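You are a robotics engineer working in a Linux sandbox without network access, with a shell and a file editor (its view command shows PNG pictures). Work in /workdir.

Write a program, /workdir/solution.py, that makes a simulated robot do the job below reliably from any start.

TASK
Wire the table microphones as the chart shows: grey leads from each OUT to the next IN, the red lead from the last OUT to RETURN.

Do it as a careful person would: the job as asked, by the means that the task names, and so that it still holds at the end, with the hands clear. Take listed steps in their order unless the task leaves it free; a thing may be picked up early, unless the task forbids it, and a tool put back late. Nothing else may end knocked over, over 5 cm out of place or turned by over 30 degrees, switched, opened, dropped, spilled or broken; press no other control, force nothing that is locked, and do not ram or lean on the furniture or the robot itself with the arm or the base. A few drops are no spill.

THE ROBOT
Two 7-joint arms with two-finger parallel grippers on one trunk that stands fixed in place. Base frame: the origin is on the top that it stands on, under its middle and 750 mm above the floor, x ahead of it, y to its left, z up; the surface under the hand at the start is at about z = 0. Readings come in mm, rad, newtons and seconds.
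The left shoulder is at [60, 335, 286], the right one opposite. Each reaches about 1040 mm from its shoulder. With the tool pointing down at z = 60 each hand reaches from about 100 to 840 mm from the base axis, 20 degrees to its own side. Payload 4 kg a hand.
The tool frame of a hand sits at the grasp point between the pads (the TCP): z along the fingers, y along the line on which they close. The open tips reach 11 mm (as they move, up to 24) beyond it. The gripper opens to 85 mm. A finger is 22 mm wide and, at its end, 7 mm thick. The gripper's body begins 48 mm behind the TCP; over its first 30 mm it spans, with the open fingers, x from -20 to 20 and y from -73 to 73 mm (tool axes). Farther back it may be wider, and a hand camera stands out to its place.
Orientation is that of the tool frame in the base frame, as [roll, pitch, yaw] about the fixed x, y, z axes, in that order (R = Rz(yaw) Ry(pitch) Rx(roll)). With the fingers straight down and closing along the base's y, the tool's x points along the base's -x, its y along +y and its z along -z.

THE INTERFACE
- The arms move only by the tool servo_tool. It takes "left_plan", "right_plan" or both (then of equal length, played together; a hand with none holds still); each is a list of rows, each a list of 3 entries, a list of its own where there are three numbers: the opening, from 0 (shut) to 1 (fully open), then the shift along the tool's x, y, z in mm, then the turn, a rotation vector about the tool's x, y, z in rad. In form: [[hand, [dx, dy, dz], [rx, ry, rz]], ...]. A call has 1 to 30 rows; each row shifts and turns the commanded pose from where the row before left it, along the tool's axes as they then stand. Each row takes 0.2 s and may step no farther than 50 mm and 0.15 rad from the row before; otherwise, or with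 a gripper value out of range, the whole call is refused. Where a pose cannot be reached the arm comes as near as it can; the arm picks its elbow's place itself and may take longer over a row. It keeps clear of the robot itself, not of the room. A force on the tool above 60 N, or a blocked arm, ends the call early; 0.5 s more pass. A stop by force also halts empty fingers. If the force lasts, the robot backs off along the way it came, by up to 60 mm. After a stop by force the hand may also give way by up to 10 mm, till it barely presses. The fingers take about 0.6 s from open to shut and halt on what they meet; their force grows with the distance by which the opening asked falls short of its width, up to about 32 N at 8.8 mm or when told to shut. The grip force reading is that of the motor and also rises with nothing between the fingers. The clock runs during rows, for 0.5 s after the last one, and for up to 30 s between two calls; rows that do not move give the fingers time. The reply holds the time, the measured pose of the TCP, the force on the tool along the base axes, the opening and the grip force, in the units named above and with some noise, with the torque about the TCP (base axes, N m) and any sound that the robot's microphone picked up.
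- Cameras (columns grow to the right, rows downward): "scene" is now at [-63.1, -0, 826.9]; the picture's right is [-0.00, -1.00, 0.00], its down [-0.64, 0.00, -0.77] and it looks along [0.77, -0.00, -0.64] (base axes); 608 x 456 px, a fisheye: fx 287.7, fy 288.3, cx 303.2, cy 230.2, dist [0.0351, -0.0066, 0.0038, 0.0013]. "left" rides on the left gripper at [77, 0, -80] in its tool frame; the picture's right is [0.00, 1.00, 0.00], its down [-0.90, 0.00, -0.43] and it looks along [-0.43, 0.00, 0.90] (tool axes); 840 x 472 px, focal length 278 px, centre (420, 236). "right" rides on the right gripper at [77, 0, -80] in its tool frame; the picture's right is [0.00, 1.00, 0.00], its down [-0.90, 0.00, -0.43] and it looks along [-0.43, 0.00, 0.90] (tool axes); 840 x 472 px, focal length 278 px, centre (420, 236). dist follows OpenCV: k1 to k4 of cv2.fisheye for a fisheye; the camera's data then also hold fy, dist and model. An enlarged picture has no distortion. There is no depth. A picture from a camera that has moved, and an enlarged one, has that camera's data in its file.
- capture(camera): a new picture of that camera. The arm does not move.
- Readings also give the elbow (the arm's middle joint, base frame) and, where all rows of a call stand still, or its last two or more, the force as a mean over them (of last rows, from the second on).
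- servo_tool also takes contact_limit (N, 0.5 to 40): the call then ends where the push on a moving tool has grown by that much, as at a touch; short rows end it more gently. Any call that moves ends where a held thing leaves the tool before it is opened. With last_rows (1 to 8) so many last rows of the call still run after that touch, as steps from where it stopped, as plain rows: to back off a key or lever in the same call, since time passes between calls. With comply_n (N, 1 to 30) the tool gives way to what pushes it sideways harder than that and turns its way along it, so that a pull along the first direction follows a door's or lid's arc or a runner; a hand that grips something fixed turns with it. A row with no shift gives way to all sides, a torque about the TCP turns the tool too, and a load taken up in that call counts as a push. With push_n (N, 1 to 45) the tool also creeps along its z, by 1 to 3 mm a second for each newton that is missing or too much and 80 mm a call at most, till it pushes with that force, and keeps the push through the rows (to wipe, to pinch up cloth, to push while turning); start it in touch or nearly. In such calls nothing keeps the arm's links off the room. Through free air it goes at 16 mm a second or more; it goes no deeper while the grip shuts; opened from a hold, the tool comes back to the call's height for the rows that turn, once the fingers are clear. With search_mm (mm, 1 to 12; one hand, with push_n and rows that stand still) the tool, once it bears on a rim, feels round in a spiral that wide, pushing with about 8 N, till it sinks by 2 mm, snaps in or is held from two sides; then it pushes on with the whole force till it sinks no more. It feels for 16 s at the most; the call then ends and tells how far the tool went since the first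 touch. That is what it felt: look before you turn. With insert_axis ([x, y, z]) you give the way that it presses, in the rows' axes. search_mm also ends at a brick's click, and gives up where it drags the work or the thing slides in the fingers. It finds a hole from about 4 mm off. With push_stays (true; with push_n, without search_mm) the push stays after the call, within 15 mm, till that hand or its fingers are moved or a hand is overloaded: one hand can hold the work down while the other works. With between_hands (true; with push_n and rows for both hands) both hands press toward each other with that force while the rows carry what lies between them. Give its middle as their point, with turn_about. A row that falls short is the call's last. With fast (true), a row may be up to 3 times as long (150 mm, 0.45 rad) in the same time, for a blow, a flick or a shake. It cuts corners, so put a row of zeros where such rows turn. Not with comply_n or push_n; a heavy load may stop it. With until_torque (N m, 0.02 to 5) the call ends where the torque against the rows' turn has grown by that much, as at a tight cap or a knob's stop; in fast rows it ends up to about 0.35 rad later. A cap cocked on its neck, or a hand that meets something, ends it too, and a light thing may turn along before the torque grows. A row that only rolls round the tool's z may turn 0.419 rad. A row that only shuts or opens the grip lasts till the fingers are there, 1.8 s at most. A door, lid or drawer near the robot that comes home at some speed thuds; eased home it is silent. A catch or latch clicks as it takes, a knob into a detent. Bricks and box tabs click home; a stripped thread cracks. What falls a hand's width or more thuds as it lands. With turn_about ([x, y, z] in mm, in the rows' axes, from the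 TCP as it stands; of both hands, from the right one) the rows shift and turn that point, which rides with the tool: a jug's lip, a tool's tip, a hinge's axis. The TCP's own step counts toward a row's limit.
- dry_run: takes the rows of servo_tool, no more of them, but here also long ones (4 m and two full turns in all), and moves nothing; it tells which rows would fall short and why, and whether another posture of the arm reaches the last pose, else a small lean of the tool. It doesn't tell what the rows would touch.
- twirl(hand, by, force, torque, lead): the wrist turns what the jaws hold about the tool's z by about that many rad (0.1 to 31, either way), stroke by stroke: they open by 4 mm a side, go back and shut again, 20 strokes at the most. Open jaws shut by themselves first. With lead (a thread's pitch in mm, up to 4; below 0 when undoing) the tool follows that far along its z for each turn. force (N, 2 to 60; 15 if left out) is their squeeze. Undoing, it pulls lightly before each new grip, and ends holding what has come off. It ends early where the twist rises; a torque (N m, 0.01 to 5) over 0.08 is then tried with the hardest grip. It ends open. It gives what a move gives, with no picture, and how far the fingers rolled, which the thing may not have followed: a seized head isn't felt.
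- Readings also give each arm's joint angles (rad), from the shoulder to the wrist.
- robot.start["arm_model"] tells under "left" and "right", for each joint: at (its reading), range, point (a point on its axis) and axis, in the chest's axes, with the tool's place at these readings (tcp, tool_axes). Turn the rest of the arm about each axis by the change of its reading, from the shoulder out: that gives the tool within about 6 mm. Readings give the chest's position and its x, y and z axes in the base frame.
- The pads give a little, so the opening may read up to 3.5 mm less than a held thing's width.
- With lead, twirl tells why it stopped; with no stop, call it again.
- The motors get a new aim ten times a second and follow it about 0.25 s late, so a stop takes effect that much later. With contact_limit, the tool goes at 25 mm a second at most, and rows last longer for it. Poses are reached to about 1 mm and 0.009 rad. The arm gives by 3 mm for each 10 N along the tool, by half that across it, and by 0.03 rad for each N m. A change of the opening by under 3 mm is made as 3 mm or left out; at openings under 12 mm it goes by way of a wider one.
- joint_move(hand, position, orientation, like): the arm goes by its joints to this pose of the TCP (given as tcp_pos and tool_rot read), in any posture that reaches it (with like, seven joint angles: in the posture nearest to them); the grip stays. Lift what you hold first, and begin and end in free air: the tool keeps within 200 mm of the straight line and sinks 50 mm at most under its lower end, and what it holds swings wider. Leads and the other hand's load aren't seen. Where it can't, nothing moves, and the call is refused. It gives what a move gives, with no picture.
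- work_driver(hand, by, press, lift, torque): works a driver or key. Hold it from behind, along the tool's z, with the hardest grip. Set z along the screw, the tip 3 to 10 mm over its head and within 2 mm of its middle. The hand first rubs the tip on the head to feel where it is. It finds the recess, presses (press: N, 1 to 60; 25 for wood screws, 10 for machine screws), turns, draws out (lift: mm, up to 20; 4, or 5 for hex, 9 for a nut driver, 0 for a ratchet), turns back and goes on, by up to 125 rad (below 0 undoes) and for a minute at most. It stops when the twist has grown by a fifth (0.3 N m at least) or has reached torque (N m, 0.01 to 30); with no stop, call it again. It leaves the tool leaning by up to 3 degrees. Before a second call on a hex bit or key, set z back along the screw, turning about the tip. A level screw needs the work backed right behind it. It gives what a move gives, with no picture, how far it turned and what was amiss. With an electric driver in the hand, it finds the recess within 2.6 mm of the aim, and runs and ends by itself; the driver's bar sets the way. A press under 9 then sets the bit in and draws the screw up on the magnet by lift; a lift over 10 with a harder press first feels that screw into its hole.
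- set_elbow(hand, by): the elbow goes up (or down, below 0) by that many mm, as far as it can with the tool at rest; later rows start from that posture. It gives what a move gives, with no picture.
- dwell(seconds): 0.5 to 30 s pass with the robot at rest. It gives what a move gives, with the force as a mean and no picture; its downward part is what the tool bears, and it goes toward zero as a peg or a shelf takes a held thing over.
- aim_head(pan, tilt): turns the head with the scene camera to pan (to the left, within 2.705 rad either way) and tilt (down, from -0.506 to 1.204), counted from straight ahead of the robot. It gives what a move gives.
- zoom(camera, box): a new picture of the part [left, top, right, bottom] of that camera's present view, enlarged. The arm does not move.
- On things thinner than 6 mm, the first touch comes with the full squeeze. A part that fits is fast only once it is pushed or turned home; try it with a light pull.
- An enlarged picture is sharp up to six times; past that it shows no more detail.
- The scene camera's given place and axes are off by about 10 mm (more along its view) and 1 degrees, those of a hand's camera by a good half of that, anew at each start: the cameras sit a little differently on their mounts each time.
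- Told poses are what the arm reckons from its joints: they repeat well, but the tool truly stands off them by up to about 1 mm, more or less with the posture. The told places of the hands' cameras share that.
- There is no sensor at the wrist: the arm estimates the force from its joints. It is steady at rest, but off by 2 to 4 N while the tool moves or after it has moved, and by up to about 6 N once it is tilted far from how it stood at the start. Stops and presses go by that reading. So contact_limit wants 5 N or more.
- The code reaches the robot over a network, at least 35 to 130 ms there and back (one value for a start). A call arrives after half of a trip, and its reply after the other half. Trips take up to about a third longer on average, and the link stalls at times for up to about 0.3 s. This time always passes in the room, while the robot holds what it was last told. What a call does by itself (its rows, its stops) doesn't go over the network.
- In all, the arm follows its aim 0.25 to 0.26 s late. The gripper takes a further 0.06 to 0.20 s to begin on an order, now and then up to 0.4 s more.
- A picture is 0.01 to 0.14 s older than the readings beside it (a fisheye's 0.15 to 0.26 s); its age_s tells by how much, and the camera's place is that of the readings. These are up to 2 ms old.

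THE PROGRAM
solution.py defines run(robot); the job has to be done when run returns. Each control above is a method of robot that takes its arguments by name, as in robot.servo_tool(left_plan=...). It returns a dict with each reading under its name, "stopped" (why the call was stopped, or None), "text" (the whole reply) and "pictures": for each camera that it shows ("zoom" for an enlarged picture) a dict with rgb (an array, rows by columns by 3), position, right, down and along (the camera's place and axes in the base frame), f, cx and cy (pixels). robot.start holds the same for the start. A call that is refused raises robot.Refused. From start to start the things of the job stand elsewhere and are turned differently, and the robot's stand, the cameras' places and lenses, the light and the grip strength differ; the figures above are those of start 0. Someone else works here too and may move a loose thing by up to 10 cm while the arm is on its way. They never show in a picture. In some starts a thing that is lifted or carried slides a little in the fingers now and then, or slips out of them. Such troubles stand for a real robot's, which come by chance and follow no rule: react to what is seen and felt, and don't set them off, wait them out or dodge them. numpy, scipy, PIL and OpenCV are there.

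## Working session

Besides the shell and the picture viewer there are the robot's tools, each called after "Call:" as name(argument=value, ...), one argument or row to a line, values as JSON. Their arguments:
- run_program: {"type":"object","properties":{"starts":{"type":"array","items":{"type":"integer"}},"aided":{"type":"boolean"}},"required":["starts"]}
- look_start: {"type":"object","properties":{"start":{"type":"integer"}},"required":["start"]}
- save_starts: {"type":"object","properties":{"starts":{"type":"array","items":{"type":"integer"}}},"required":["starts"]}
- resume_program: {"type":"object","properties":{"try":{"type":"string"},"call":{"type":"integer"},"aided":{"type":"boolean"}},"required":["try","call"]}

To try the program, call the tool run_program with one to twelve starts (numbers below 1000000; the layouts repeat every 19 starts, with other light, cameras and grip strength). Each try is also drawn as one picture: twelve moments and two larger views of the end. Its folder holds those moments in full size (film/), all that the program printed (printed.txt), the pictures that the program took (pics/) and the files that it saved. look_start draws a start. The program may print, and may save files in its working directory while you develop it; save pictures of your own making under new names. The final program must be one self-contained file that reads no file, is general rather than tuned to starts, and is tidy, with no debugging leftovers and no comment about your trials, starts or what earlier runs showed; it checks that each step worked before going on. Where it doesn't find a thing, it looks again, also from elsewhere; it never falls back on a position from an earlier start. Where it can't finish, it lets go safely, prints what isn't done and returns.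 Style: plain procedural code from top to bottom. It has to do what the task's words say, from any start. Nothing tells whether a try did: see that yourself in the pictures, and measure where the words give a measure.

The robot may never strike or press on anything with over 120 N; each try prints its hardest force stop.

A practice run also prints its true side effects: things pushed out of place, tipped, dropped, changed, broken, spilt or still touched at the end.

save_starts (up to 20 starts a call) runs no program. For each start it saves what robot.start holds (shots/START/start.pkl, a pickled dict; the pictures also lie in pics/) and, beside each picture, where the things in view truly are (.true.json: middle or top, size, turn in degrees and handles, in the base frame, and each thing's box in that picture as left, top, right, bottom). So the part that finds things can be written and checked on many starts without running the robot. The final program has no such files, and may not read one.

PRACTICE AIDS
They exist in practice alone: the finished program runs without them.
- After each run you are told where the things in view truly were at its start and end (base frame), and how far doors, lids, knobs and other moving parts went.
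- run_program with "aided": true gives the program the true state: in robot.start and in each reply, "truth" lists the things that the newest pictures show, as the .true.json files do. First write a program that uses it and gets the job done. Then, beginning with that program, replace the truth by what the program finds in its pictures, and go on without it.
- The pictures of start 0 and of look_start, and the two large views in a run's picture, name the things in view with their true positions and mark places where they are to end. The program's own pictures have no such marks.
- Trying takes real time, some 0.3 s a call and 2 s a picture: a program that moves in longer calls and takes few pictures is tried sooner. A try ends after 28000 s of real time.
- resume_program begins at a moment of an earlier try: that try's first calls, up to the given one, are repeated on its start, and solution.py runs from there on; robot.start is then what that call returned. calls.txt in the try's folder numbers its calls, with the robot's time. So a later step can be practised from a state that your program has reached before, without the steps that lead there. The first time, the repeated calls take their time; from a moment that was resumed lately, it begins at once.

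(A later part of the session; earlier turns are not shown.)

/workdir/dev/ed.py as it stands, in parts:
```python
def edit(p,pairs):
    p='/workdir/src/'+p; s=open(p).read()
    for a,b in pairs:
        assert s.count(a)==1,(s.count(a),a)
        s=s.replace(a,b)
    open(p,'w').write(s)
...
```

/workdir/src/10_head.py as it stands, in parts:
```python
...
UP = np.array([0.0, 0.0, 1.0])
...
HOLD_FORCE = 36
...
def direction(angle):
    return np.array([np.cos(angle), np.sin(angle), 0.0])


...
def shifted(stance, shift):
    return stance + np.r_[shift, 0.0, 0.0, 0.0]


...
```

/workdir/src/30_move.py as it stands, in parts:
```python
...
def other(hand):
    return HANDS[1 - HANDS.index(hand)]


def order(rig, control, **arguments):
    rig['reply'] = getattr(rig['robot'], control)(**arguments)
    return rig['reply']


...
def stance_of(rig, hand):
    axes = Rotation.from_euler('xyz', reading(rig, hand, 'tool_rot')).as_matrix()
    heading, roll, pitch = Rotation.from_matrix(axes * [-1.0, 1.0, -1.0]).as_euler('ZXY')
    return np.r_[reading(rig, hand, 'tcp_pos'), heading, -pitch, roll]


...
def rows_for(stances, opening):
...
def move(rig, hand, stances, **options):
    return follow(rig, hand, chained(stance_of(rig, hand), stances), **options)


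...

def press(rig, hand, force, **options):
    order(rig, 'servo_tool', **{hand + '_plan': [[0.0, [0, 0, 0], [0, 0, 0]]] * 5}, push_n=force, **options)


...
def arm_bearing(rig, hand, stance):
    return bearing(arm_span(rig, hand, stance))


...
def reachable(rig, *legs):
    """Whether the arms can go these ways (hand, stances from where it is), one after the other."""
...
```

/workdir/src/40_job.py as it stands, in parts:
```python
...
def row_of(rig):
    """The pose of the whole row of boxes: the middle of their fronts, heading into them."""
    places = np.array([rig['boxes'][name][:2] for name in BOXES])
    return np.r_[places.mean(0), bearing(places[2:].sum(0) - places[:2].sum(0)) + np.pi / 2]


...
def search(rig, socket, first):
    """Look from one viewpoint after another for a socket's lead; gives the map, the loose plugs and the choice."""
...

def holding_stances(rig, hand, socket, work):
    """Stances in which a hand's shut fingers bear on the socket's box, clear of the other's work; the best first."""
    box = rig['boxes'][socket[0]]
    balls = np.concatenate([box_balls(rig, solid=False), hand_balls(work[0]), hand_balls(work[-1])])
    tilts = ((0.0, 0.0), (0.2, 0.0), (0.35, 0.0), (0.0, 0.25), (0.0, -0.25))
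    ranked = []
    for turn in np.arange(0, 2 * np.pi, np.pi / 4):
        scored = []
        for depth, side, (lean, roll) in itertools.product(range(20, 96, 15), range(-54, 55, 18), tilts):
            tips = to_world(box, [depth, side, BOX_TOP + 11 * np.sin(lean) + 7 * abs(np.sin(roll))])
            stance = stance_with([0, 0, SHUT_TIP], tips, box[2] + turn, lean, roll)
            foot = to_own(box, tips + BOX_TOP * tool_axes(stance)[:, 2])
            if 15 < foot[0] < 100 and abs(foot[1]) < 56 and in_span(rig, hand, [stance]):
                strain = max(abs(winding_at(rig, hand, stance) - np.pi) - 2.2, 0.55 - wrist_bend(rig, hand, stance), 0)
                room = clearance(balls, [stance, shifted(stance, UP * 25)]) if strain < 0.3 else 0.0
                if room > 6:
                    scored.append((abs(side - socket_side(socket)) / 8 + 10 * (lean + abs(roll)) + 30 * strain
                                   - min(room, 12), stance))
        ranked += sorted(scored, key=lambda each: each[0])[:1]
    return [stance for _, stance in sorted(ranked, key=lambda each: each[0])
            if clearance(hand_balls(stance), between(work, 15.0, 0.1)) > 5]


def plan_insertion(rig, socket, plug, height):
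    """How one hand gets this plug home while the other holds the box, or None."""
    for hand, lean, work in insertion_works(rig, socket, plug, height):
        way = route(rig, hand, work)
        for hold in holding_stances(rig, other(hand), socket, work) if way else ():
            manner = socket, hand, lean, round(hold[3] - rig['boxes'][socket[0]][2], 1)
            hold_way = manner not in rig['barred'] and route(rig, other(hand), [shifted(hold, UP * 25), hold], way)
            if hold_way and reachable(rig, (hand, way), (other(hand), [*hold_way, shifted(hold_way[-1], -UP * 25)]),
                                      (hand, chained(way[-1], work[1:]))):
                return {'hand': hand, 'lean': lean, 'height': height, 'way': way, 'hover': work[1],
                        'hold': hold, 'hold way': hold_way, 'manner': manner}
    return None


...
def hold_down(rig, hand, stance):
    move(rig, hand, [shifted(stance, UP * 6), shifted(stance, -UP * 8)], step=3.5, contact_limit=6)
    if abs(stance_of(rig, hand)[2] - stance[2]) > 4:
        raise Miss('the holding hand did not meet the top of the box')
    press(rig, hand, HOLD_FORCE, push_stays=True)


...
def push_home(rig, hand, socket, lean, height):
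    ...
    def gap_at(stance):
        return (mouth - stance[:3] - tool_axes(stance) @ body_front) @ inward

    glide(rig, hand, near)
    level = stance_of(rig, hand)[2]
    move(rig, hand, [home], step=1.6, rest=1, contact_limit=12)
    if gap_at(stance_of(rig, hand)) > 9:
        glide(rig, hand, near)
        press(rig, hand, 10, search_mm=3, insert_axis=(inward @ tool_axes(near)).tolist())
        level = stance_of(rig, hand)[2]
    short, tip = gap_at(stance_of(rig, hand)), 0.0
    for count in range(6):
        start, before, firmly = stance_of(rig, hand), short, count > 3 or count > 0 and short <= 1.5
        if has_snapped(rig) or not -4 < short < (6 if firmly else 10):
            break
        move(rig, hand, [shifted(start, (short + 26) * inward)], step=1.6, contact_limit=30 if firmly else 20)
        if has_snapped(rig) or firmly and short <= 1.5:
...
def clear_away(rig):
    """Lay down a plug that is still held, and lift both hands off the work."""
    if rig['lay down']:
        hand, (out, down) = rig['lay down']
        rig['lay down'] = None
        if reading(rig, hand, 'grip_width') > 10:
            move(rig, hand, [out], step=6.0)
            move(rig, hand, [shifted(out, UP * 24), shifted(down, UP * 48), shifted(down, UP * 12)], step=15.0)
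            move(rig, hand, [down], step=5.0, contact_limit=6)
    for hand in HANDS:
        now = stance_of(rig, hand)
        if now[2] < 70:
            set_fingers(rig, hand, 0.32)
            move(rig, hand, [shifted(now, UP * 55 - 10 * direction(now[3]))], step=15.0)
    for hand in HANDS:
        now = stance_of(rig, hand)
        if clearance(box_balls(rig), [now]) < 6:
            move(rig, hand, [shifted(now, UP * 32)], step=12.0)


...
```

Call:
run_program(
  starts=[119,120,121,122,123,124,126,127,128,132,148,169],
)

```text
start 119: the program ran to its end; ended at 517 s after 336 calls; force stops 0; side effects: none; picture: runs/045_start119/film.png
truly, at the start (base frame, mm): short grey lead middle [644.0, 84.0, 3.0]; grey plug middle [669.0, -2.0, 7.0], turned 166.0 degrees; grey plug middle [582.0, 19.0, 7.0], turned 166.0 degrees; short grey lead middle [426.0, 162.0, 3.0]; grey plug middle [464.0, 81.0, 7.0], turned 175.0 degrees; grey plug middle [374.0, 88.0, 7.0], turned 175.0 degrees; short grey lead middle [161.0, 95.0, 3.0]; grey plug middle [228.0, 39.0, 7.0], turned -157.0 degrees; grey plug middle [145.0, 4.0, 7.0], turned -157.0 degrees; long red lead middle [417.0, 199.0, 2.0]; red plug middle [725.0, 63.0, 7.0], turned 177.0 degrees; red plug middle [96.0, 93.0, 7.0], turned 177.0 degrees; green table microphone middle [297.0, -134.0, 126.0], turned -177.0 degrees; yellow table microphone middle [456.0, -140.0, 126.0], turned -176.0 degrees; wiring chart middle [413.0, -331.0, 133.0], turned 179.0 degrees; blue table microphone middle [131.0, -133.0, 126.0], turned -178.0 degrees
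truly, at the end (base frame, mm): short grey lead middle [535.0, 20.0, 19.0]; grey plug middle [597.0, -69.0, 30.0], turned -169.0 degrees; grey plug middle [481.0, -43.0, 30.0], turned -176.0 degrees; short grey lead middle [368.0, 33.0, 19.0]; grey plug middle [416.0, -48.0, 30.0], turned -175.0 degrees; grey plug middle [325.0, -39.0, 30.0], turned -177.0 degrees; short grey lead middle [223.0, 26.0, 18.0]; grey plug middle [260.0, -42.0, 30.0], turned -177.0 degrees; grey plug middle [176.0, -59.0, 30.0], turned 171.0 degrees; long red lead middle [409.0, 116.0, 7.0]; red plug middle [676.0, -54.0, 30.0], turned -170.0 degrees; red plug middle [111.0, -48.0, 29.0], turned 170.0 degrees; wiring chart middle [413.0, -331.0, 133.0], turned 179.0 degrees; yellow table microphone middle [456.0, -140.0, 126.0], turned -175.0 degrees; green table microphone middle [298.0, -135.0, 126.0], turned -177.0 degrees
MIC 3 OUT - the fingers met something on the way down
All eight plugs are in.
real 631 cpu 64

start 120: the program ran to its end; ended at 404 s after 253 calls; force stops 0; side effects: none; picture: runs/045_start120/film.png
truly, at the start (base frame, mm): short grey lead middle [583.0, 114.0, 3.0]; grey plug middle [618.0, 32.0, 7.0], turned 173.0 degrees; grey plug middle [529.0, 43.0, 7.0], turned 173.0 degrees; short grey lead middle [452.0, 141.0, 4.0]; grey plug middle [454.0, 49.0, 7.0], turned 153.0 degrees; grey plug middle [378.0, 97.0, 7.0], turned 153.0 degrees; short grey lead middle [258.0, 80.0, 3.0]; grey plug middle [300.0, 1.0, 7.0], turned 178.0 degrees; grey plug middle [210.0, 5.0, 7.0], turned 178.0 degrees; long red lead middle [383.0, 159.0, 3.0]; red plug middle [687.0, 17.0, 7.0], turned 176.0 degrees; red plug middle [58.0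, 58.0, 7.0], turned 176.0 degrees; yellow table microphone middle [475.0, -151.0, 126.0], turned 176.0 degrees; green table microphone middle [320.0, -131.0, 126.0], turned -177.0 degrees; wiring chart middle [400.0, -335.0, 133.0], turned 180.0 degrees; control unit middle [645.0, -129.0, 39.0], turned -175.0 degrees
truly, at the end (base frame, mm): short grey lead middle [556.0, 20.0, 20.0]; grey plug middle [600.0, -56.0, 30.0], turned -175.0 degrees; grey plug middle [514.0, -59.0, 30.0], turned 176.0 degrees; short grey lead middle [402.0, 30.0, 15.0]; grey plug middle [448.0, -55.0, 30.0], turned 176.0 degrees; grey plug middle [349.0, -36.0, 30.0], turned -177.0 degrees; short grey lead middle [231.0, 36.0, 21.0]; grey plug middle [283.0, -39.0, 30.0], turned -177.0 degrees; grey plug middle [182.0, -43.0, 30.0], turned 179.0 degrees; long red lead middle [368.0, 75.0, 8.0]; red plug middle [679.0, -49.0, 30.0], turned -175.0 degrees; red plug middle [116.0, -41.0, 30.0], turned 179.0 degrees; wiring chart middle [400.0, -335.0, 133.0], turned 180.0 degrees; yellow table microphone middle [475.0, -151.0, 126.0], turned 176.0 degrees; green table microphone middle [320.0, -131.0, 126.0], turned -177.0 degrees
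All eight plugs are in.
real 523 cpu 48

start 121: the program ran to its end; ended at 442 s after 305 calls; force stops 0; side effects: none; picture: runs/045_start121/film.png
truly, at the start (base frame, mm): short grey lead middle [625.0, 68.0, 3.0]; grey plug middle [671.0, -9.0, 7.0], turned -179.0 degrees; grey plug middle [581.0, -10.0, 7.0], turned -179.0 degrees; short grey lead middle [415.0, 69.0, 3.0]; grey plug middle [451.0, -12.0, 7.0], turned 174.0 degrees; grey plug middle [362.0, -3.0, 7.0], turned 174.0 degrees; short grey lead middle [266.0, 154.0, 3.0]; grey plug middle [313.0, 78.0, 7.0], turned -178.0 degrees; grey plug middle [223.0, 75.0, 7.0], turned -178.0 degrees; long red lead middle [457.0, 254.0, 2.0]; red plug middle [751.0, 87.0, 7.0], turned 171.0 degrees; red plug middle [128.0, 181.0, 7.0], turned 171.0 degrees; yellow table microphone middle [475.0, -138.0, 126.0], turned 180.0 degrees; wiring chart middle [408.0, -333.0, 133.0], turned 179.0 degrees; green table microphone middle [314.0, -140.0, 126.0], turned -176.0 degrees; control unit middle [648.0, -118.0, 39.0], turned 179.0 degrees
truly, at the end (base frame, mm): short grey lead middle [559.0, 35.0, 21.0]; grey plug middle [610.0, -40.0, 30.0], turned 179.0 degrees; grey plug middle [508.0, -43.0, 30.0], turned -180.0 degrees; short grey lead middle [389.0, 33.0, 20.0]; grey plug middle [442.0, -44.0, 30.0], turned -180.0 degrees; grey plug middle [340.0, -43.0, 30.0], turned -176.0 degrees; short grey lead middle [224.0, 18.0, 20.0]; grey plug middle [274.0, -49.0, 30.0], turned -176.0 degrees; grey plug middle [180.0, -69.0, 30.0], turned 175.0 degrees; long red lead middle [417.0, 106.0, 7.0]; red plug middle [690.0, -42.0, 30.0], turned 179.0 degrees; red plug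 middle [114.0, -64.0, 30.0], turned 175.0 degrees; wiring chart middle [408.0, -333.0, 133.0], turned 179.0 degrees; yellow table microphone middle [475.0, -138.0, 126.0], turned -180.0 degrees; green table microphone middle [315.0, -140.0, 126.0], turned -176.0 degrees
All eight plugs are in.
real 579 cpu 65

start 122: the program ran to its end; ended at 406 s after 262 calls; force stops 0; side effects: none; picture: runs/045_start122/film.png
truly, at the start (base frame, mm): short grey lead middle [598.0, 90.0, 3.0]; grey plug middle [663.0, 28.0, 7.0], turned -164.0 degrees; grey plug middle [576.0, 4.0, 7.0], turned -164.0 degrees; short grey lead middle [374.0, 91.0, 3.0]; grey plug middle [448.0, 41.0, 7.0], turned -154.0 degrees; grey plug middle [367.0, 2.0, 7.0], turned -154.0 degrees; short grey lead middle [225.0, 84.0, 3.0]; grey plug middle [286.0, 18.0, 7.0], turned -167.0 degrees; grey plug middle [198.0, -2.0, 7.0], turned -167.0 degrees; long red lead middle [408.0, 187.0, 2.0]; red plug middle [738.0, 116.0, 7.0], turned -171.0 degrees; red plug middle [116.0, 19.0, 7.0], turned -171.0 degrees; wiring chart middle [400.0, -335.0, 133.0], turned 180.0 degrees; yellow table microphone middle [475.0, -128.0, 126.0], turned 177.0 degrees; green table microphone middle [303.0, -138.0, 126.0], turned 180.0 degrees; control unit middle [664.0, -138.0, 39.0], turned 174.0 degrees
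truly, at the end (base frame, mm): short grey lead middle [580.0, 29.0, 21.0]; grey plug middle [633.0, -57.0, 30.0], turned 174.0 degrees; grey plug middle [513.0, -36.0, 30.0], turned 177.0 degrees; short grey lead middle [391.0, 38.0, 20.0]; grey plug middle [447.0, -33.0, 30.0], turned 177.0 degrees; grey plug middle [336.0, -43.0, 30.0], turned -180.0 degrees; short grey lead middle [230.0, 28.0, 20.0]; grey plug middle [270.0, -44.0, 30.0], turned -180.0 degrees; grey plug middle [187.0, -55.0, 30.0], turned 173.0 degrees; long red lead middle [422.0, 99.0, 7.0]; red plug middle [712.0, -66.0, 30.0], turned 174.0 degrees; red plug middle [122.0, -47.0, 30.0], turned 173.0 degrees; wiring chart middle [400.0, -335.0, 133.0], turned 180.0 degrees; yellow table microphone middle [476.0, -128.0, 126.0], turned 177.0 degrees; green table microphone middle [303.0, -138.0, 126.0], turned -180.0 degrees
All eight plugs are in.
real 520 cpu 55

start 123: the program ran to its end; ended at 401 s after 254 calls; force stops 0; side effects: none; picture: runs/045_start123/film.png
truly, at the start (base frame, mm): short grey lead middle [535.0, 68.0, 3.0]; grey plug middle [578.0, -11.0, 7.0], turned 179.0 degrees; grey plug middle [488.0, -9.0, 7.0], turned 179.0 degrees; short grey lead middle [363.0, 100.0, 3.0]; grey plug middle [438.0, 51.0, 7.0], turned -153.0 degrees; grey plug middle [357.0, 11.0, 7.0], turned -153.0 degrees; short grey lead middle [212.0, 77.0, 3.0]; grey plug middle [256.0, -1.0, 7.0], turned 179.0 degrees; grey plug middle [166.0, 0.0, 7.0], turned 180.0 degrees; long red lead middle [415.0, 138.0, 2.0]; red plug middle [714.0, -19.0, 7.0], turned 173.0 degrees; red plug middle [88.0, 53.0, 7.0], turned 173.0 degrees; yellow table microphone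 middle [470.0, -146.0, 126.0], turned 178.0 degrees; wiring chart middle [398.0, -331.0, 133.0], turned 179.0 degrees; green table microphone middle [309.0, -136.0, 126.0], turned -178.0 degrees; control unit middle [652.0, -134.0, 39.0], turned 179.0 degrees
truly, at the end (base frame, mm): short grey lead middle [562.0, 21.0, 20.0]; grey plug middle [614.0, -57.0, 30.0], turned 179.0 degrees; grey plug middle [507.0, -53.0, 30.0], turned 178.0 degrees; short grey lead middle [390.0, 30.0, 20.0]; grey plug middle [440.0, -51.0, 30.0], turned 178.0 degrees; grey plug middle [338.0, -41.0, 30.0], turned -178.0 degrees; short grey lead middle [220.0, 28.0, 19.0]; grey plug middle [272.0, -44.0, 30.0], turned -178.0 degrees; grey plug middle [183.0, -53.0, 30.0], turned -171.0 degrees; long red lead middle [411.0, 91.0, 7.0]; red plug middle [694.0, -58.0, 30.0], turned 179.0 degrees; red plug middle [119.0, -63.0, 30.0], turned -174.0 degrees; wiring chart middle [398.0, -331.0, 133.0], turned 179.0 degrees; yellow table microphone middle [470.0, -146.0, 126.0], turned 178.0 degrees; green table microphone middle [309.0, -137.0, 126.0], turned -177.0 degrees
All eight plugs are in.
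real 523 cpu 48

start 124: the program ran to its end; ended at 488 s after 331 calls; force stops 0; side effects: none; picture: runs/045_start124/film.png
truly, at the start (base frame, mm): short grey lead middle [529.0, 96.0, 5.0]; grey plug middle [593.0, 34.0, 7.0], turned -157.0 degrees; grey plug middle [510.0, -1.0, 7.0], turned -157.0 degrees; short grey lead middle [440.0, 173.0, 3.0]; grey plug middle [474.0, 91.0, 7.0], turned 172.0 degrees; grey plug middle [385.0, 102.0, 7.0], turned 172.0 degrees; short grey lead middle [278.0, 162.0, 4.0]; grey plug middle [295.0, 74.0, 7.0], turned 161.0 degrees; grey plug middle [210.0, 104.0, 7.0], turned 162.0 degrees; long red lead middle [479.0, 99.0, 2.0]; red plug middle [787.0, -39.0, 7.0], turned 177.0 degrees; red plug middle [158.0, -5.0, 7.0], turned 177.0 degrees; green table microphone middle [303.0, -138.0, 126.0], turned 180.0 degrees; yellow table microphone middle [470.0, -141.0, 126.0], turned 172.0 degrees; wiring chart middle [405.0, -334.0, 133.0], turned -179.0 degrees; blue table microphone middle [136.0, -136.0, 126.0], turned -176.0 degrees
truly, at the end (base frame, mm): short grey lead middle [583.0, 29.0, 21.0]; grey plug middle [630.0, -50.0, 30.0], turned 179.0 degrees; grey plug middle [513.0, -52.0, 30.0], turned 174.0 degrees; short grey lead middle [397.0, 31.0, 20.0]; grey plug middle [448.0, -45.0, 30.0], turned 174.0 degrees; grey plug middle [335.0, -44.0, 30.0], turned -179.0 degrees; short grey lead middle [225.0, 24.0, 18.0]; grey plug middle [269.0, -45.0, 30.0], turned -180.0 degrees; grey plug middle [178.0, -61.0, 30.0], turned 173.0 degrees; long red lead middle [432.0, 82.0, 7.0]; red plug middle [112.0, -53.0, 30.0], turned 173.0 degrees; wiring chart middle [405.0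, -334.0, 133.0], turned -179.0 degrees; yellow table microphone middle [470.0, -142.0, 126.0], turned 174.0 degrees; green table microphone middle [304.0, -139.0, 126.0], turned -179.0 degrees
MIC 2 IN - the plug is not where it was
All eight plugs are in.
real 622 cpu 65

start 126: the program ran to its end; ended at 429 s after 273 calls; force stops 0; side effects: none; picture: runs/045_start126/film.png
truly, at the start (base frame, mm): short grey lead middle [595.0, 99.0, 3.0]; grey plug middle [664.0, 42.0, 7.0], turned -160.0 degrees; grey plug middle [579.0, 11.0, 7.0], turned -160.0 degrees; short grey lead middle [457.0, 111.0, 3.0]; grey plug middle [470.0, 22.0, 7.0], turned 158.0 degrees; grey plug middle [387.0, 56.0, 7.0], turned 158.0 degrees; short grey lead middle [290.0, 97.0, 3.0]; grey plug middle [328.0, 16.0, 7.0], turned 175.0 degrees; grey plug middle [238.0, 24.0, 7.0], turned 175.0 degrees; long red lead middle [433.0, 203.0, 2.0]; red plug middle [751.0, 91.0, 7.0], turned -178.0 degrees; red plug middle [122.0, 73.0, 7.0], turned -178.0 degrees; yellow table microphone middle [479.0, -141.0, 126.0], turned 178.0 degrees; wiring chart middle [370.0, -339.0, 133.0], turned 179.0 degrees; green table microphone middle [316.0, -141.0, 126.0], turned -174.0 degrees; control unit middle [661.0, -133.0, 39.0], turned -166.0 degrees
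truly, at the end (base frame, mm): short grey lead middle [558.0, 19.0, 19.0]; grey plug middle [605.0, -68.0, 30.0], turned -166.0 degrees; grey plug middle [516.0, -48.0, 30.0], turned 178.0 degrees; short grey lead middle [392.0, 31.0, 20.0]; grey plug middle [450.0, -45.0, 30.0], turned 178.0 degrees; grey plug middle [338.0, -45.0, 30.0], turned -173.0 degrees; short grey lead middle [225.0, 24.0, 19.0]; grey plug middle [273.0, -53.0, 30.0], turned -174.0 degrees; grey plug middle [182.0, -53.0, 30.0], turned 178.0 degrees; long red lead middle [410.0, 113.0, 7.0]; red plug middle [683.0, -49.0, 30.0], turned -166.0 degrees; red plug middle [116.0, -51.0, 30.0], turned 178.0 degrees; wiring chart middle [370.0, -339.0, 133.0], turned 179.0 degrees; yellow table microphone middle [479.0, -141.0, 126.0], turned 178.0 degrees; green table microphone middle [317.0, -142.0, 126.0], turned -173.0 degrees
MIC 3 OUT - the plug did not snap in
All eight plugs are in.
real 562 cpu 52

start 127: the program ran to its end; ended at 413 s after 264 calls; force stops 0; side effects: none; picture: runs/045_start127/film.png
truly, at the start (base frame, mm): short grey lead middle [688.0, 66.0, 3.0]; grey plug middle [723.0, -16.0, 7.0], turned 173.0 degrees; grey plug middle [634.0, -5.0, 7.0], turned 173.0 degrees; short grey lead middle [491.0, 91.0, 3.0]; grey plug middle [550.0, 24.0, 7.0], turned -168.0 degrees; grey plug middle [462.0, 6.0, 7.0], turned -168.0 degrees; short grey lead middle [363.0, 121.0, 3.0]; grey plug middle [371.0, 32.0, 7.0], turned 155.0 degrees; grey plug middle [289.0, 69.0, 7.0], turned 156.0 degrees; long red lead middle [506.0, 185.0, 2.0]; red plug middle [820.0, 62.0, 7.0], turned 180.0 degrees; red plug middle [190.0, 65.0, 7.0], turned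 180.0 degrees; green table microphone middle [352.0, -141.0, 126.0], turned -176.0 degrees; yellow table microphone middle [515.0, -138.0, 126.0], turned 176.0 degrees; wiring chart middle [564.0, -335.0, 133.0], turned -179.0 degrees; blue table microphone middle [176.0, -142.0, 126.0], turned 174.0 degrees
truly, at the end (base frame, mm): short grey lead middle [607.0, 10.0, 19.0]; grey plug middle [654.0, -87.0, 30.0], turned -168.0 degrees; grey plug middle [554.0, -46.0, 30.0], turned 176.0 degrees; short grey lead middle [431.0, 32.0, 20.0]; grey plug middle [488.0, -42.0, 30.0], turned 176.0 degrees; grey plug middle [377.0, -45.0, 30.0], turned -175.0 degrees; short grey lead middle [265.0, 26.0, 20.0]; grey plug middle [312.0, -51.0, 30.0], turned -175.0 degrees; grey plug middle [217.0, -52.0, 30.0], turned 175.0 degrees; long red lead middle [461.0, 96.0, 7.0]; red plug middle [733.0, -71.0, 30.0], turned -168.0 degrees; red plug middle [152.0, -46.0, 30.0], turned 173.0 degrees; wiring chart middle [564.0, -335.0, 133.0], turned -179.0 degrees; green table microphone middle [353.0, -142.0, 126.0], turned -175.0 degrees; yellow table microphone middle [515.0, -138.0, 126.0], turned 176.0 degrees
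All eight plugs are in.
real 538 cpu 55

start 128: the program ran to its end; ended at 407 s after 264 calls; force stops 0; side effects: none; picture: runs/045_start128/film.png
truly, at the start (base frame, mm): short grey lead middle [552.0, 80.0, 3.0]; grey plug middle [591.0, -1.0, 7.0], turned 175.0 degrees; grey plug middle [501.0, 7.0, 7.0], turned 175.0 degrees; short grey lead middle [399.0, 146.0, 3.0]; grey plug middle [448.0, 71.0, 7.0], turned -177.0 degrees; grey plug middle [358.0, 67.0, 7.0], turned -177.0 degrees; short grey lead middle [207.0, 98.0, 3.0]; grey plug middle [245.0, 20.0, 7.0], turned 179.0 degrees; grey plug middle [155.0, 22.0, 7.0], turned 179.0 degrees; long red lead middle [448.0, 248.0, 2.0]; red plug middle [768.0, 138.0, 7.0], turned -178.0 degrees; red plug middle [138.0, 114.0, 7.0], turned -178.0 degrees; yellow table microphone middle [474.0, -139.0, 126.0], turned 179.0 degrees; wiring chart middle [400.0, -335.0, 133.0], turned 180.0 degrees; green table microphone middle [298.0, -130.0, 126.0], turned 177.0 degrees; control unit middle [678.0, -119.0, 39.0], turned -173.0 degrees
truly, at the end (base frame, mm): short grey lead middle [566.0, 29.0, 20.0]; grey plug middle [629.0, -48.0, 30.0], turned -173.0 degrees; grey plug middle [509.0, -45.0, 30.0], turned 179.0 degrees; short grey lead middle [391.0, 35.0, 20.0]; grey plug middle [443.0, -44.0, 30.0], turned 179.0 degrees; grey plug middle [334.0, -38.0, 30.0], turned 178.0 degrees; short grey lead middle [229.0, 34.0, 19.0]; grey plug middle [268.0, -36.0, 30.0], turned 177.0 degrees; grey plug middle [176.0, -51.0, 30.0], turned 173.0 degrees; long red lead middle [417.0, 116.0, 7.0]; red plug middle [708.0, -38.0, 30.0], turned -173.0 degrees; red plug middle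 [110.0, -43.0, 30.0], turned 173.0 degrees; wiring chart middle [400.0, -335.0, 133.0], turned 180.0 degrees; yellow table microphone middle [474.0, -139.0, 126.0], turned 179.0 degrees; green table microphone middle [298.0, -131.0, 126.0], turned 178.0 degrees
All eight plugs are in.
real 542 cpu 52

start 132: the program ran to its end; ended at 387 s after 243 calls; force stops 0; side effects: none; picture: runs/045_start132/film.png
truly, at the start (base frame, mm): short grey lead middle [705.0, 126.0, 4.0]; grey plug middle [697.0, 36.0, 7.0], turned 147.0 degrees; grey plug middle [633.0, 84.0, 7.0], turned 152.0 degrees; short grey lead middle [468.0, 142.0, 4.0]; grey plug middle [544.0, 96.0, 7.0], turned -154.0 degrees; grey plug middle [461.0, 51.0, 7.0], turned -153.0 degrees; short grey lead middle [290.0, 140.0, 3.0]; grey plug middle [314.0, 54.0, 7.0], turned 166.0 degrees; grey plug middle [227.0, 76.0, 7.0], turned 166.0 degrees; long red lead middle [500.0, 163.0, 3.0]; red plug middle [796.0, 0.0, 7.0], turned 169.0 degrees; red plug middle [170.0, 86.0, 7.0], turned 172.0 degrees; yellow table microphone middle [512.0, -123.0, 126.0], turned -179.0 degrees; wiring chart middle [447.0, -329.0, 133.0], turned 178.0 degrees; green table microphone middle [344.0, -124.0, 126.0], turned -178.0 degrees; control unit middle [689.0, -125.0, 39.0], turned 178.0 degrees
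truly, at the end (base frame, mm): short grey lead middle [599.0, 38.0, 16.0]; grey plug middle [652.0, -47.0, 30.0], turned 178.0 degrees; grey plug middle [545.0, -29.0, 30.0], turned -179.0 degrees; short grey lead middle [422.0, 46.0, 14.0]; grey plug middle [478.0, -29.0, 30.0], turned -179.0 degrees; grey plug middle [372.0, -29.0, 30.0], turned -177.0 degrees; short grey lead middle [263.0, 44.0, 20.0]; grey plug middle [306.0, -33.0, 30.0], turned -177.0 degrees; grey plug middle [225.0, -33.0, 30.0], turned -178.0 degrees; long red lead middle [469.0, 68.0, 10.0]; red plug middle [732.0, -50.0, 30.0], turned 178.0 degrees; red plug middle [160.0, -35.0, 30.0], turned 180.0 degrees; wiring chart middle [447.0, -329.0, 133.0], turned 178.0 degrees; yellow table microphone middle [512.0, -123.0, 126.0], turned -179.0 degrees; green table microphone middle [345.0, -125.0, 126.0], turned -176.0 degrees
All eight plugs are in.
real 532 cpu 47

start 148: the program ran to its end; ended at 714 s after 381 calls; force stops 0; side effects: none; picture: runs/045_start148/film.png
truly, at the start (base frame, mm): short grey lead middle [272.0, 95.0, 3.0]; grey plug middle [346.0, 127.0, 7.0], turned -86.0 degrees; grey plug middle [353.0, 37.0, 7.0], turned -88.0 degrees; short grey lead middle [188.0, 3.0, 3.0]; grey plug middle [274.0, 31.0, 7.0], turned -102.0 degrees; grey plug middle [252.0, -60.0, 7.0], turned -104.0 degrees; short grey lead middle [232.0, -207.0, 5.0]; grey plug middle [305.0, -178.0, 7.0], turned -103.0 degrees; grey plug middle [311.0, -255.0, 7.0], turned -94.0 degrees; long red lead middle [234.0, -93.0, 3.0]; red plug middle [346.0, 224.0, 7.0], turned -88.0 degrees; red plug middle [360.0, -406.0, 7.0], turned -91.0 degrees; control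 unit middle [471.0, 204.0, 39.0], turned -99.0 degrees; green table microphone middle [478.0, -146.0, 126.0], turned -96.0 degrees; yellow table microphone middle [493.0, 32.0, 126.0], turned -91.0 degrees; blue table microphone middle [485.0, -311.0, 126.0], turned -85.0 degrees
truly, at the end (base frame, mm): short grey lead middle [321.0, 140.0, 21.0]; grey plug middle [389.0, 177.0, 30.0], turned -99.0 degrees; grey plug middle [401.0, 66.0, 30.0], turned -91.0 degrees; short grey lead middle [334.0, -56.0, 17.0]; grey plug middle [400.0, 0.0, 30.0], turned -91.0 degrees; grey plug middle [418.0, -115.0, 30.0], turned -90.0 degrees; short grey lead middle [329.0, -232.0, 20.0]; grey plug middle [421.0, -181.0, 30.0], turned -88.0 degrees; grey plug middle [389.0, -286.0, 30.0], turned -86.0 degrees; long red lead middle [291.0, -73.0, 9.0]; red plug middle [402.0, 256.0, 30.0], turned -99.0 degrees; red plug middle [394.0, -352.0, 30.0], turned -85.0 degrees; blue table microphone middle [486.0, -311.0, 126.0], turned -85.0 degrees; control unit middle [471.0, 204.0, 39.0], turned -99.0 degrees; grooved post middle [430.0, 515.0, 114.0], turned 90.0 degrees; green table microphone middle [514.0, -143.0, 126.0], turned -87.0 degrees
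MIC 2 IN - the plug did not snap in
MIC 2 IN - the plug did not snap in
MIC 2 IN - the plug did not snap in
All eight plugs are in.
real 776 cpu 62

start 169: the program ran to its end; ended at 485 s after 301 calls; force stops 0; side effects: none; picture: runs/045_start169/film.png
truly, at the start (base frame, mm): short grey lead middle [257.0, 156.0, 3.0]; grey plug middle [340.0, 188.0, 7.0], turned -99.0 degrees; grey plug middle [326.0, 99.0, 7.0], turned -99.0 degrees; short grey lead middle [244.0, -58.0, 3.0]; grey plug middle [297.0, 15.0, 7.0], turned -66.0 degrees; grey plug middle [333.0, -68.0, 7.0], turned -66.0 degrees; short grey lead middle [199.0, -203.0, 3.0]; grey plug middle [264.0, -142.0, 7.0], turned -77.0 degrees; grey plug middle [284.0, -230.0, 7.0], turned -77.0 degrees; long red lead middle [181.0, -66.0, 2.0]; red plug middle [317.0, 243.0, 7.0], turned -93.0 degrees; red plug middle [288.0, -386.0, 7.0], turned -93.0 degrees; green table microphone middle [488.0, -147.0, 126.0], turned -90.0 degrees; blue table microphone middle [474.0, -297.0, 126.0], turned -87.0 degrees; control unit middle [455.0, 223.0, 39.0], turned -88.0 degrees; yellow table microphone middle [484.0, 23.0, 126.0], turned -92.0 degrees
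truly, at the end (base frame, mm): short grey lead middle [310.0, 117.0, 19.0]; grey plug middle [380.0, 180.0, 30.0], turned -88.0 degrees; grey plug middle [391.0, 58.0, 30.0], turned -92.0 degrees; short grey lead middle [318.0, -66.0, 21.0]; grey plug middle [390.0, -7.0, 30.0], turned -92.0 degrees; grey plug middle [399.0, -120.0, 30.0], turned -88.0 degrees; short grey lead middle [322.0, -228.0, 19.0]; grey plug middle [403.0, -186.0, 30.0], turned -89.0 degrees; grey plug middle [395.0, -270.0, 30.0], turned -89.0 degrees; long red lead middle [232.0, -48.0, 7.0]; red plug middle [377.0, 260.0, 30.0], turned -88.0 degrees; red plug middle [394.0, -335.0, 30.0], turned -93.0 degrees; control unit middle [455.0, 223.0, 39.0], turned -88.0 degrees; blue table microphone middle [489.0, -305.0, 126.0], turned -92.0 degrees; grooved post middle [430.0, 515.0, 114.0], turned 90.0 degrees; green table microphone middle [495.0, -147.0, 126.0], turned -86.0 degrees
All eight plugs are in.
real 538 cpu 54
```

```bash
cd /workdir && python dev/ps2.py $(cd runs; ls -d 045_*) > /tmp/ps.txt; awk '/^==/{r=$2} /\| p.*\| .*\| |S[0-9]/{print r, $0}' /tmp/ps.txt | sed -E 's/ F-?[0-9]+//g; s/045_start//; s/<it sank[^>]*>//' | cut -c1-230 | head -30; grep -n "push_home left (MIC 2,IN)" runs/045_start148/log.txt | head
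```

```text
123 L (3,IN) 0.25 1.59 | p12,-0.3,-0.7 | p13,-0.3,-1.0 | p20,-0.1,1.9 snap 
124 L (1,IN) 0.25 1.69 | p9,-0.2,0.2 | p12,-0.2,-0.7 | p15,-0.2,2.4 | p16,-0.2,2.4 | p13,-0.3,0.8 | P26,0.5,3.0 snap 
126 L (3,OUT) 0 1.7 | p9,-1.0,-2.4 | p17,-3.9,-2.0 | P19,-3.9,-2.1 X
148 L (2,IN) 0.25 2.29 | p13,0.5,0.4 | p17,-3.6,0.5 | P24,-7.8,0.5 X
148 L (2,IN) 0.25 5.09 | p7,0.4,0.3 | S11,0.6,0.7 | p20,-3.2,0.5 | P22,-4.8,1.2 X
148 L (2,IN) 0.25 4.49 | p14,0.3,-1.9 | p19,-1.3,-2.1 | P27,-3.4,-2.1 X
329:  > push_home left (MIC 2,IN) 0.25 2.29
413:  > push_home left (MIC 2,IN) 0.25 5.09
491:  > push_home left (MIC 2,IN) 0.25 4.49
573:  > push_home left (MIC 2,IN) 0.25 4.89
```

```bash
cd /workdir && awk '/> serve \(MIC 2,IN\)/{f=1} /> serve \(MIC 1,OUT\)/{f=0} f' runs/045_start148/log.txt | grep -E "STATE|hold_down right|push_n=36|< fit_box|push_home|contact_limit=(12|20|30)|pick_plug \(|search" | sed -E 's/ el \[[^]]*\] q \[[^]]*\]//' | cut -c1-170 | head -60
```

```text
  < fit_box [400.1 -137.5 -0.1]
  < fit_box [407.9 -318.3 0.08]
    < fit_box [396.7 -137.7 -0.1]
  > hold_down right [500 -93.21 89.3 5.4 0 0]
    #124 R 5 push_n=36 push_stays=True [500.9 -93.2 89.7] F [-10 -7 36] w [0]  
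    < fit_box [396.9 -137.5 -0.09]
  < pick_plug ([267.7 -83.76 -0.93],2.29)
  > push_home left (MIC 2,IN) 0.25 2.29
    #134 L 12 contact_limit=12 [371.8 -101.8 51.3] F [-4 1 5] w [15.2]  
    #135 L 19 contact_limit=20 [375.5 -106.2 51.4] F [-0 -1 1] w [14.8] stopped in row 12 (left hand): LIMIT 
    #136 L 17 contact_limit=30 [382.2 -111.1 51.4] F [-26 6 9] w [15.2]  
  < push_home MISS the plug did not snap in
STATE at call 142
  < fit_box [410.3 214.3 -0.16]
  < fit_box [405.8 -139.8 -0.07]
    < fit_box [404.1 -140 -0.07]
  > hold_down right [504.5 -92.91 89.3 5.42 0 0]
    #157 R 5 push_n=36 push_stays=True [504.5 -93.9 89.3] F [-12 -8 37] w [0]  
    < fit_box [404.1 -139.9 -0.07]
  < pick_plug ([267.3 -83.4 -1.11],5.09)
  > push_home left (MIC 2,IN) 0.25 5.09
    #166 L 12 contact_limit=12 [371.6 -104.5 54.1] F [-0 -0 -0] w [15.2] stopped in row 10 (left hand): LIMIT 
    #169 L 5 push_n=10 search_mm=3 [376.2 -104.6 54.5] F [-8 -1 0] w [15.2]   the left tool went since the first touch: [5.7, 0.0, 0.8]
    #170 L 21 contact_limit=20 [384.9 -109 54.3] F [8 -4 -2] w [15.2] stopped in row 14 (left hand): LIMIT 
    #171 L 15 contact_limit=30 [386 -110.7 55] F [-22 7 7] w [15.2]  
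  < push_home MISS the plug did not snap in
STATE at call 177
    < fit_box [415.3 -143.5 -0]
  > hold_down right [502.4 -92.24 89.3 5.43 0 0]
    #192 R 5 push_n=36 push_stays=True [502.2 -92.8 89.5] F [-11 -8 36] w [0]  
    < fit_box [415.4 -143.5 -0.01]
  < pick_plug ([271.3 -89.64 -1.14],4.49)
  > push_home left (MIC 2,IN) 0.25 4.49
    #203 L 12 contact_limit=12 [388.3 -109.7 51.6] F [-2 -2 -1] w [14.8]  
    #204 L 19 contact_limit=20 [393.8 -111.4 51.4] F [2 -4 -2] w [14.8] stopped in row 12 (left hand): LIMIT 
    #205 L 15 contact_limit=30 [400.9 -113.6 51.4] F [-21 -1 3] w [15.2]  
  < push_home MISS the plug did not snap in
STATE at call 211
  < fit_box [424.7 -141.6 -0.01]
  < fit_box [407.5 -317.6 0.08]
    < fit_box [421.9 -142.2 -0.01]
  > hold_down right [520.1 -88.35 89.3 5.49 0 0]
    #226 R 5 push_n=36 push_stays=True [519.7 -87.2 89.5] F [-11 -8 36] w [0]  
    < fit_box [421.9 -142 -0.01]
  < pick_plug ([270.1 -84.93 -0.96],4.89)
  > push_home left (MIC 2,IN) 0.25 4.89
    #236 L 12 contact_limit=12 [393 -108.8 50.8] F [-5 -0 1] w [15.2]  
    #237 L 20 contact_limit=20 [404.4 -112.1 50.5] F [5 -1 -3] w [15.2] stopped in row 16 (left hand): LIMIT snap
STATE at call 240
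  < fit_box [406.6 -316.9 0.09]
    < fit_box [429.7 -145.2 0.03]
    #255 L 5 push_n=36 push_stays=True [473.1 -101.6 90] F [-8 16 35] w [0]  
    < fit_box [429.7 -145.2 0.03]
  < pick_plug ([316.1 -180.1 -0.07],2.82)
  > push_home right (MIC 2,OUT) 0.1 2.82
    #265 R 12 contact_limit=12 [405.7 -178.9 50.3] F [-7 1 2] w [14.8]  
    #266 R 19 contact_limit=20 [414.7 -181 50.5] F [-3 -2 -1] w [14.8] stopped in row 14 (right hand): LIMIT snap
STATE at call 269
  < fit_box [406.5 -317.2 0.09]
    < fit_box [403.9 -317.1 0.08]
```

```bash
cd /workdir && grep -n "STATE\|> serve" runs/045_start148/log.txt | sed -n 1,14p | cut -c1-60 | tr '\n' ' '; echo; sed -n '/> hold_down right \[500 -93/,+6p' runs/045_start148/log.txt | cut -c1-150; cat build.sh; python - <<'E'
import re,glob,numpy as np,collections
G=collections.defaultdict(list)
for f in glob.glob('/workdir/runs/04[45]_*/log.txt'):
    n=int(f.split('start')[1].split('/')[0]); fam='B' if n%19 in (2,11,15,17) else 'A'
    for l in open(f):
        m=re.search(r'# ?\d+ ([LR]) 5 push_n=36 push_stays=True \[([^\]]*)\] F \[([^\]]*)\]',l)
        if m:
            p=np.array(m.group(2).split(),float);F=np.array(m.group(3).split(),float)
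            r=p[:2]-[60,335 if m.group(1)=='L' else -335]; d=np.linalg.norm(r); r/=d
            inw=np.array([1,0]) if fam=='B' else np.array([0,-1])
            G[fam,m.group(1),int(d//100)].append((F[:2]@r,F[:2]@[-r[1],r[0]],F[2],F[:2]@inw))
for k in sorted(G): g=np.array(G[k]); print(k,len(g),g.mean(0).round(1),g.std(0).round(1))
E
```

```text
38:STATE at call 17 39:> serve (CONTROL,OUT) 1 0 109:STATE at call 46 110:> serve (MIC 1,IN) 1 0 183:STATE at call 76 184:> serve (MIC 1,OUT) 1 0 261:STATE at call 108 262:> serve (MIC 2,IN) 1 0 346:STATE at call 142 347:> serve (MIC 2,IN) 2 1 432:STATE at call 177 433:> serve (MIC 2,IN) 3 2 507:STATE at call 211 508:> serve (MIC 2,IN) 4 3 
  > hold_down right [500 -93.21 89.3 5.4 0 0]
    #123 R 10 contact_limit=6 [500.8 -93.3 89.8] F [0 -1 1] w [0] el [341 -280 595] q [0.2 1.42] stopped in row 10 (right hand): LIMIT 
    #124 R 5 push_n=36 push_stays=True [500.9 -93.2 89.7] F [-10 -7 36] w [0] el [341 -280 595] q [0.2 1.41]  
  > measure_box left MIC 2
    look 15 measure_box call 125
    > fit_box MIC 2 [396.7 -137.7 -0.1]
    < fit_box [396.9 -137.5 -0.09]
#!/bin/bash
# build.sh [final]
cd /workdir
cat src/*.py > solution.py
if [ "$1" != final ]; then
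  echo "_HOOKED = '$(cat dev/hooked.txt)'" >> solution.py
  [ -n "$1" ] && cat "$1" >> solution.py
  cat dev/hook.py >> solution.py
fi
python -m py_compile solution.py && wc -l solution.py
('A', 'R', 2) 29 [-3.4 -2.1 36.5  4. ] [2.5 2.4 1.6 2.9]
('A', 'R', 3) 30 [-6.5 -0.2 37.1  3.7] [2.5 1.9 1.3 1.9]
('A', 'R', 4) 22 [-4.3 -3.2 37.4  4.5] [3.6 1.7 0.7 1.1]
('A', 'R', 5) 11 [-10.4  -3.4  36.2   6.9] [6.7 1.6 1.3 2.9]
('A', 'R', 6) 22 [-16.9  -1.9  34.7   7. ] [1.1 1.7 0.9 2. ]
('A', 'R', 7) 1 [-16.9  -2.3  31.    6. ] [0. 0. 0. 0.]
('B', 'L', 4) 10 [-5.6  1.1 38.1 -4.8] [1.6 1.4 0.5 1.7]
('B', 'L', 5) 21 [-11.8  -0.4  35.   -9. ] [6.1 5.5 1.2 1.4]
('B', 'L', 6) 5 [-18.    1.8  32.6  -9. ] [0.8 2.5 1.4 1.7]
('B', 'L', 7) 7 [-16.9   2.9  31.3  -6.9] [1.7 1.4 1.3 1. ]
('B', 'R', 3) 7 [-10.7  -0.6  35.9 -11.1] [1.1 4.  1.2 0.8]
('B', 'R', 4) 7 [-11.7  -1.5  36.3 -10.6] [1.4 2.6 1.  1.2]
('B', 'R', 5) 19 [-11.9   0.2  36.6 -10.2] [1.7 2.3 0.8 1.2]
('B', 'R', 6) 3 [-11.    2.7  36.3 -10. ] [0.8 0.9 0.5 0. ]
('B', 'R', 7) 10 [-16.8  -4.5  31.8  -6.3] [1.  1.3 1.1 1.3]
```

```bash
cd /workdir && cat > solution.py <<'E'
import numpy as np
from scipy.spatial.transform import Rotation
def run(robot):
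    def show(t, r):
        print(t, r['time_s'], np.round(r['right_tcp_pos'],1), np.round(r['right_contact_force'],1), r.get('stopped'))
    r = robot.start; show('start', r)
    A = Rotation.from_euler('xyz', r['right_tool_rot']).as_matrix()
    Z=[0.0,[0,0,0],[0,0,0]]
    def go(v):
        rows=[Z]*2+[[0.0,(np.array(v,float)@A/3).tolist(),[0,0,0]]]*3+[Z]*2
        r=robot.servo_tool(right_plan=rows,push_n=36,push_stays=True); show(str(v),r)
        show('  dwell',robot.dwell(seconds=1))
    go([-3,0,0]); go([0,0,0]); go([-3,0,0]); go([-3,0,0]); go([0,-3,0]); go([-3,0,0]); go([-3,0,0])
E
```

```text
(no output)
```

Call:
resume_program(
  try="045_start148",
  call=123,
)

```text
start 148: the program ran to its end; ended at 244 s after 14 calls; force stops 0; side effects: mic is still touched; picture: runs/046_start148/film.png
truly, at the start (base frame, mm): short grey lead middle [272.0, 95.0, 3.0]; grey plug middle [346.0, 127.0, 7.0], turned -86.0 degrees; grey plug middle [353.0, 37.0, 7.0], turned -88.0 degrees; short grey lead middle [188.0, 3.0, 3.0]; grey plug middle [274.0, 31.0, 7.0], turned -102.0 degrees; grey plug middle [252.0, -60.0, 7.0], turned -104.0 degrees; short grey lead middle [232.0, -207.0, 5.0]; grey plug middle [305.0, -178.0, 7.0], turned -103.0 degrees; grey plug middle [311.0, -255.0, 7.0], turned -94.0 degrees; long red lead middle [234.0, -93.0, 3.0]; red plug middle [346.0, 224.0, 7.0], turned -88.0 degrees; red plug middle [360.0, -406.0, 7.0], turned -91.0 degrees; control unit middle [471.0, 204.0, 39.0], turned -99.0 degrees; green table microphone middle [478.0, -146.0, 126.0], turned -96.0 degrees; yellow table microphone middle [493.0, 32.0, 126.0], turned -91.0 degrees; blue table microphone middle [485.0, -311.0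, 126.0], turned -85.0 degrees
truly, at the end (base frame, mm): short grey lead middle [321.0, 140.0, 21.0]; grey plug middle [389.0, 177.0, 30.0], turned -99.0 degrees; grey plug middle [401.0, 65.0, 30.0], turned -91.0 degrees; short grey lead middle [276.0, 0.0, 9.0]; grey plug middle [400.0, 0.0, 30.0], turned -91.0 degrees; grey plug middle [266.0, -83.0, 7.0], turned -142.0 degrees; short grey lead middle [232.0, -207.0, 5.0]; grey plug middle [305.0, -178.0, 7.0], turned -103.0 degrees; grey plug middle [311.0, -255.0, 7.0], turned -94.0 degrees; long red lead middle [244.0, -95.0, 3.0]; red plug middle [346.0, 224.0, 7.0], turned -88.0 degrees; red plug middle [360.0, -406.0, 7.0], turned -90.0 degrees; green table microphone middle [478.0, -145.0, 126.0], turned -96.0 degrees; yellow table microphone middle [495.0, 31.0, 126.0], turned -91.0 degrees; wiring chart middle [690.0, -46.0, 133.0], turned -90.0 degrees; blue table microphone middle [485.0, -311.0, 126.0], turned -85.0 degrees
start 218.9 [500.8 -93.6  89.7] [ 0.5 -0.7  0.7] stopped in row 10 (right hand): the force on the tool changed by as much as was asked; the commanded pose now lies on the row's line, as far along as the tool got
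[-3, 0, 0] 220.9 [500.6 -93.7  89.6] [-5.3 -7.3 36.2] None
  dwell 222.5 [500.6 -93.7  89.6] [-5.1 -7.2 36.3] None
[0, 0, 0] 224.5 [500.7 -93.6  89.6] [-5.2 -7.1 36.4] None
  dwell 226.1 [500.7 -93.6  89.6] [-4.9 -7.2 36.3] None
[-3, 0, 0] 228.2 [500.5 -93.7  89.6] [-0.6 -6.9 36.5] None
  dwell 229.8 [500.5 -93.6  89.6] [-0.5 -6.9 36.2] None
[-3, 0, 0] 231.8 [500.4 -93.7  89.6] [ 3.  -7.5 37. ] None
  dwell 233.4 [500.4 -93.7  89.6] [ 3.1 -7.  36.5] None
[0, -3, 0] 235.4 [500.3 -93.8  89.6] [ 3.9 -3.  35.5] None
  dwell 237.0 [500.3 -93.8  89.6] [ 3.8 -3.  35.5] None
[-3, 0, 0] 239.1 [500.1 -93.8  89.6] [ 8.9 -0.9 35.4] None
  dwell 240.7 [500.  -93.8  89.6] [ 9.  -1.  35.5] None
[-3, 0, 0] 242.7 [499.8 -93.9  89.6] [12.6 -1.3 35.8] None
  dwell 244.3 [499.8 -93.9  89.6] [12.4 -1.3 36.1] None
```

```bash
cd /workdir && python - <<'E'
exec(open('dev/ed.py').read())
edit('30_move.py',[('''def press(rig, hand, force, **options):
    order(rig, 'servo_tool', **{hand + '_plan': [[0.0, [0, 0, 0], [0, 0, 0]]] * 5}, push_n=force, **options)
''','''def press(rig, hand, force, shift, **options):
    """Push with this force, the fingers shut, and shift the hand's aim meanwhile."""
    now = stance_of(rig, hand)
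    rows = rows_for([shifted(now, share * shift) for share in (0, 0, 0, 0.3, 0.7, 1, 1)], 0.0)
    order(rig, 'servo_tool', **{hand + '_plan': rows}, push_n=force, **options)
''')])
edit('40_job.py',[('''def holding_stances(''','''def bracing(rig, hand, stance):
    """A hand that presses down also pushes away from its shoulder; with this shift it leans against the plug's push."""
    inward = direction(row_of(rig)[2])
    return -inward * max(3 + 8 * direction(arm_bearing(rig, hand, stance)) @ inward, 0.0)


def holding_stances('''),
('''            if hold_way and reachable(rig, (hand, way), (other(hand), [*hold_way, shifted(hold_way[-1], -UP * 25)]),
''','''            pressed = bracing(rig, other(hand), hold) - UP * 25
            if hold_way and reachable(rig, (hand, way), (other(hand), [*hold_way, shifted(hold_way[-1], pressed)]),
'''),
("press(rig, hand, HOLD_FORCE, push_stays=True)","press(rig, hand, HOLD_FORCE, bracing(rig, hand, stance), push_stays=True)"),
("press(rig, hand, 10, search_mm=3,","press(rig, hand, 10, np.zeros(3), search_mm=3,"),
("move(rig, hand, [shifted(now, UP * 32)], step=12.0)","move(rig, hand, [shifted(now, UP * 32 - bracing(rig, hand, now))], step=12.0)")])
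E
grep -n "def shifted" -A3 src/10_head.py; sed -n '/^def plan_insertion/,/^def plan_shift/p' src/40_job.py; ./build.sh
```

```text
132:def shifted(stance, shift):
133-    return stance + np.r_[shift, 0.0, 0.0, 0.0]
134-
135-
def plan_insertion(rig, socket, plug, height):
    """How one hand gets this plug home while the other holds the box, or None."""
    for hand, lean, work in insertion_works(rig, socket, plug, height):
        way = route(rig, hand, work)
        for hold in holding_stances(rig, other(hand), socket, work) if way else ():
            manner = socket, hand, lean, round(hold[3] - rig['boxes'][socket[0]][2], 1)
            hold_way = manner not in rig['barred'] and route(rig, other(hand), [shifted(hold, UP * 25), hold], way)
            pressed = bracing(rig, other(hand), hold) - UP * 25
            if hold_way and reachable(rig, (hand, way), (other(hand), [*hold_way, shifted(hold_way[-1], pressed)]),
                                      (hand, chained(way[-1], work[1:]))):
                return {'hand': hand, 'lean': lean, 'height': height, 'way': way, 'hover': work[1],
                        'hold': hold, 'hold way': hold_way, 'manner': manner}
    return None


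def plan_shift(rig, start, goal, height, lift, turns):
1503 solution.py
```

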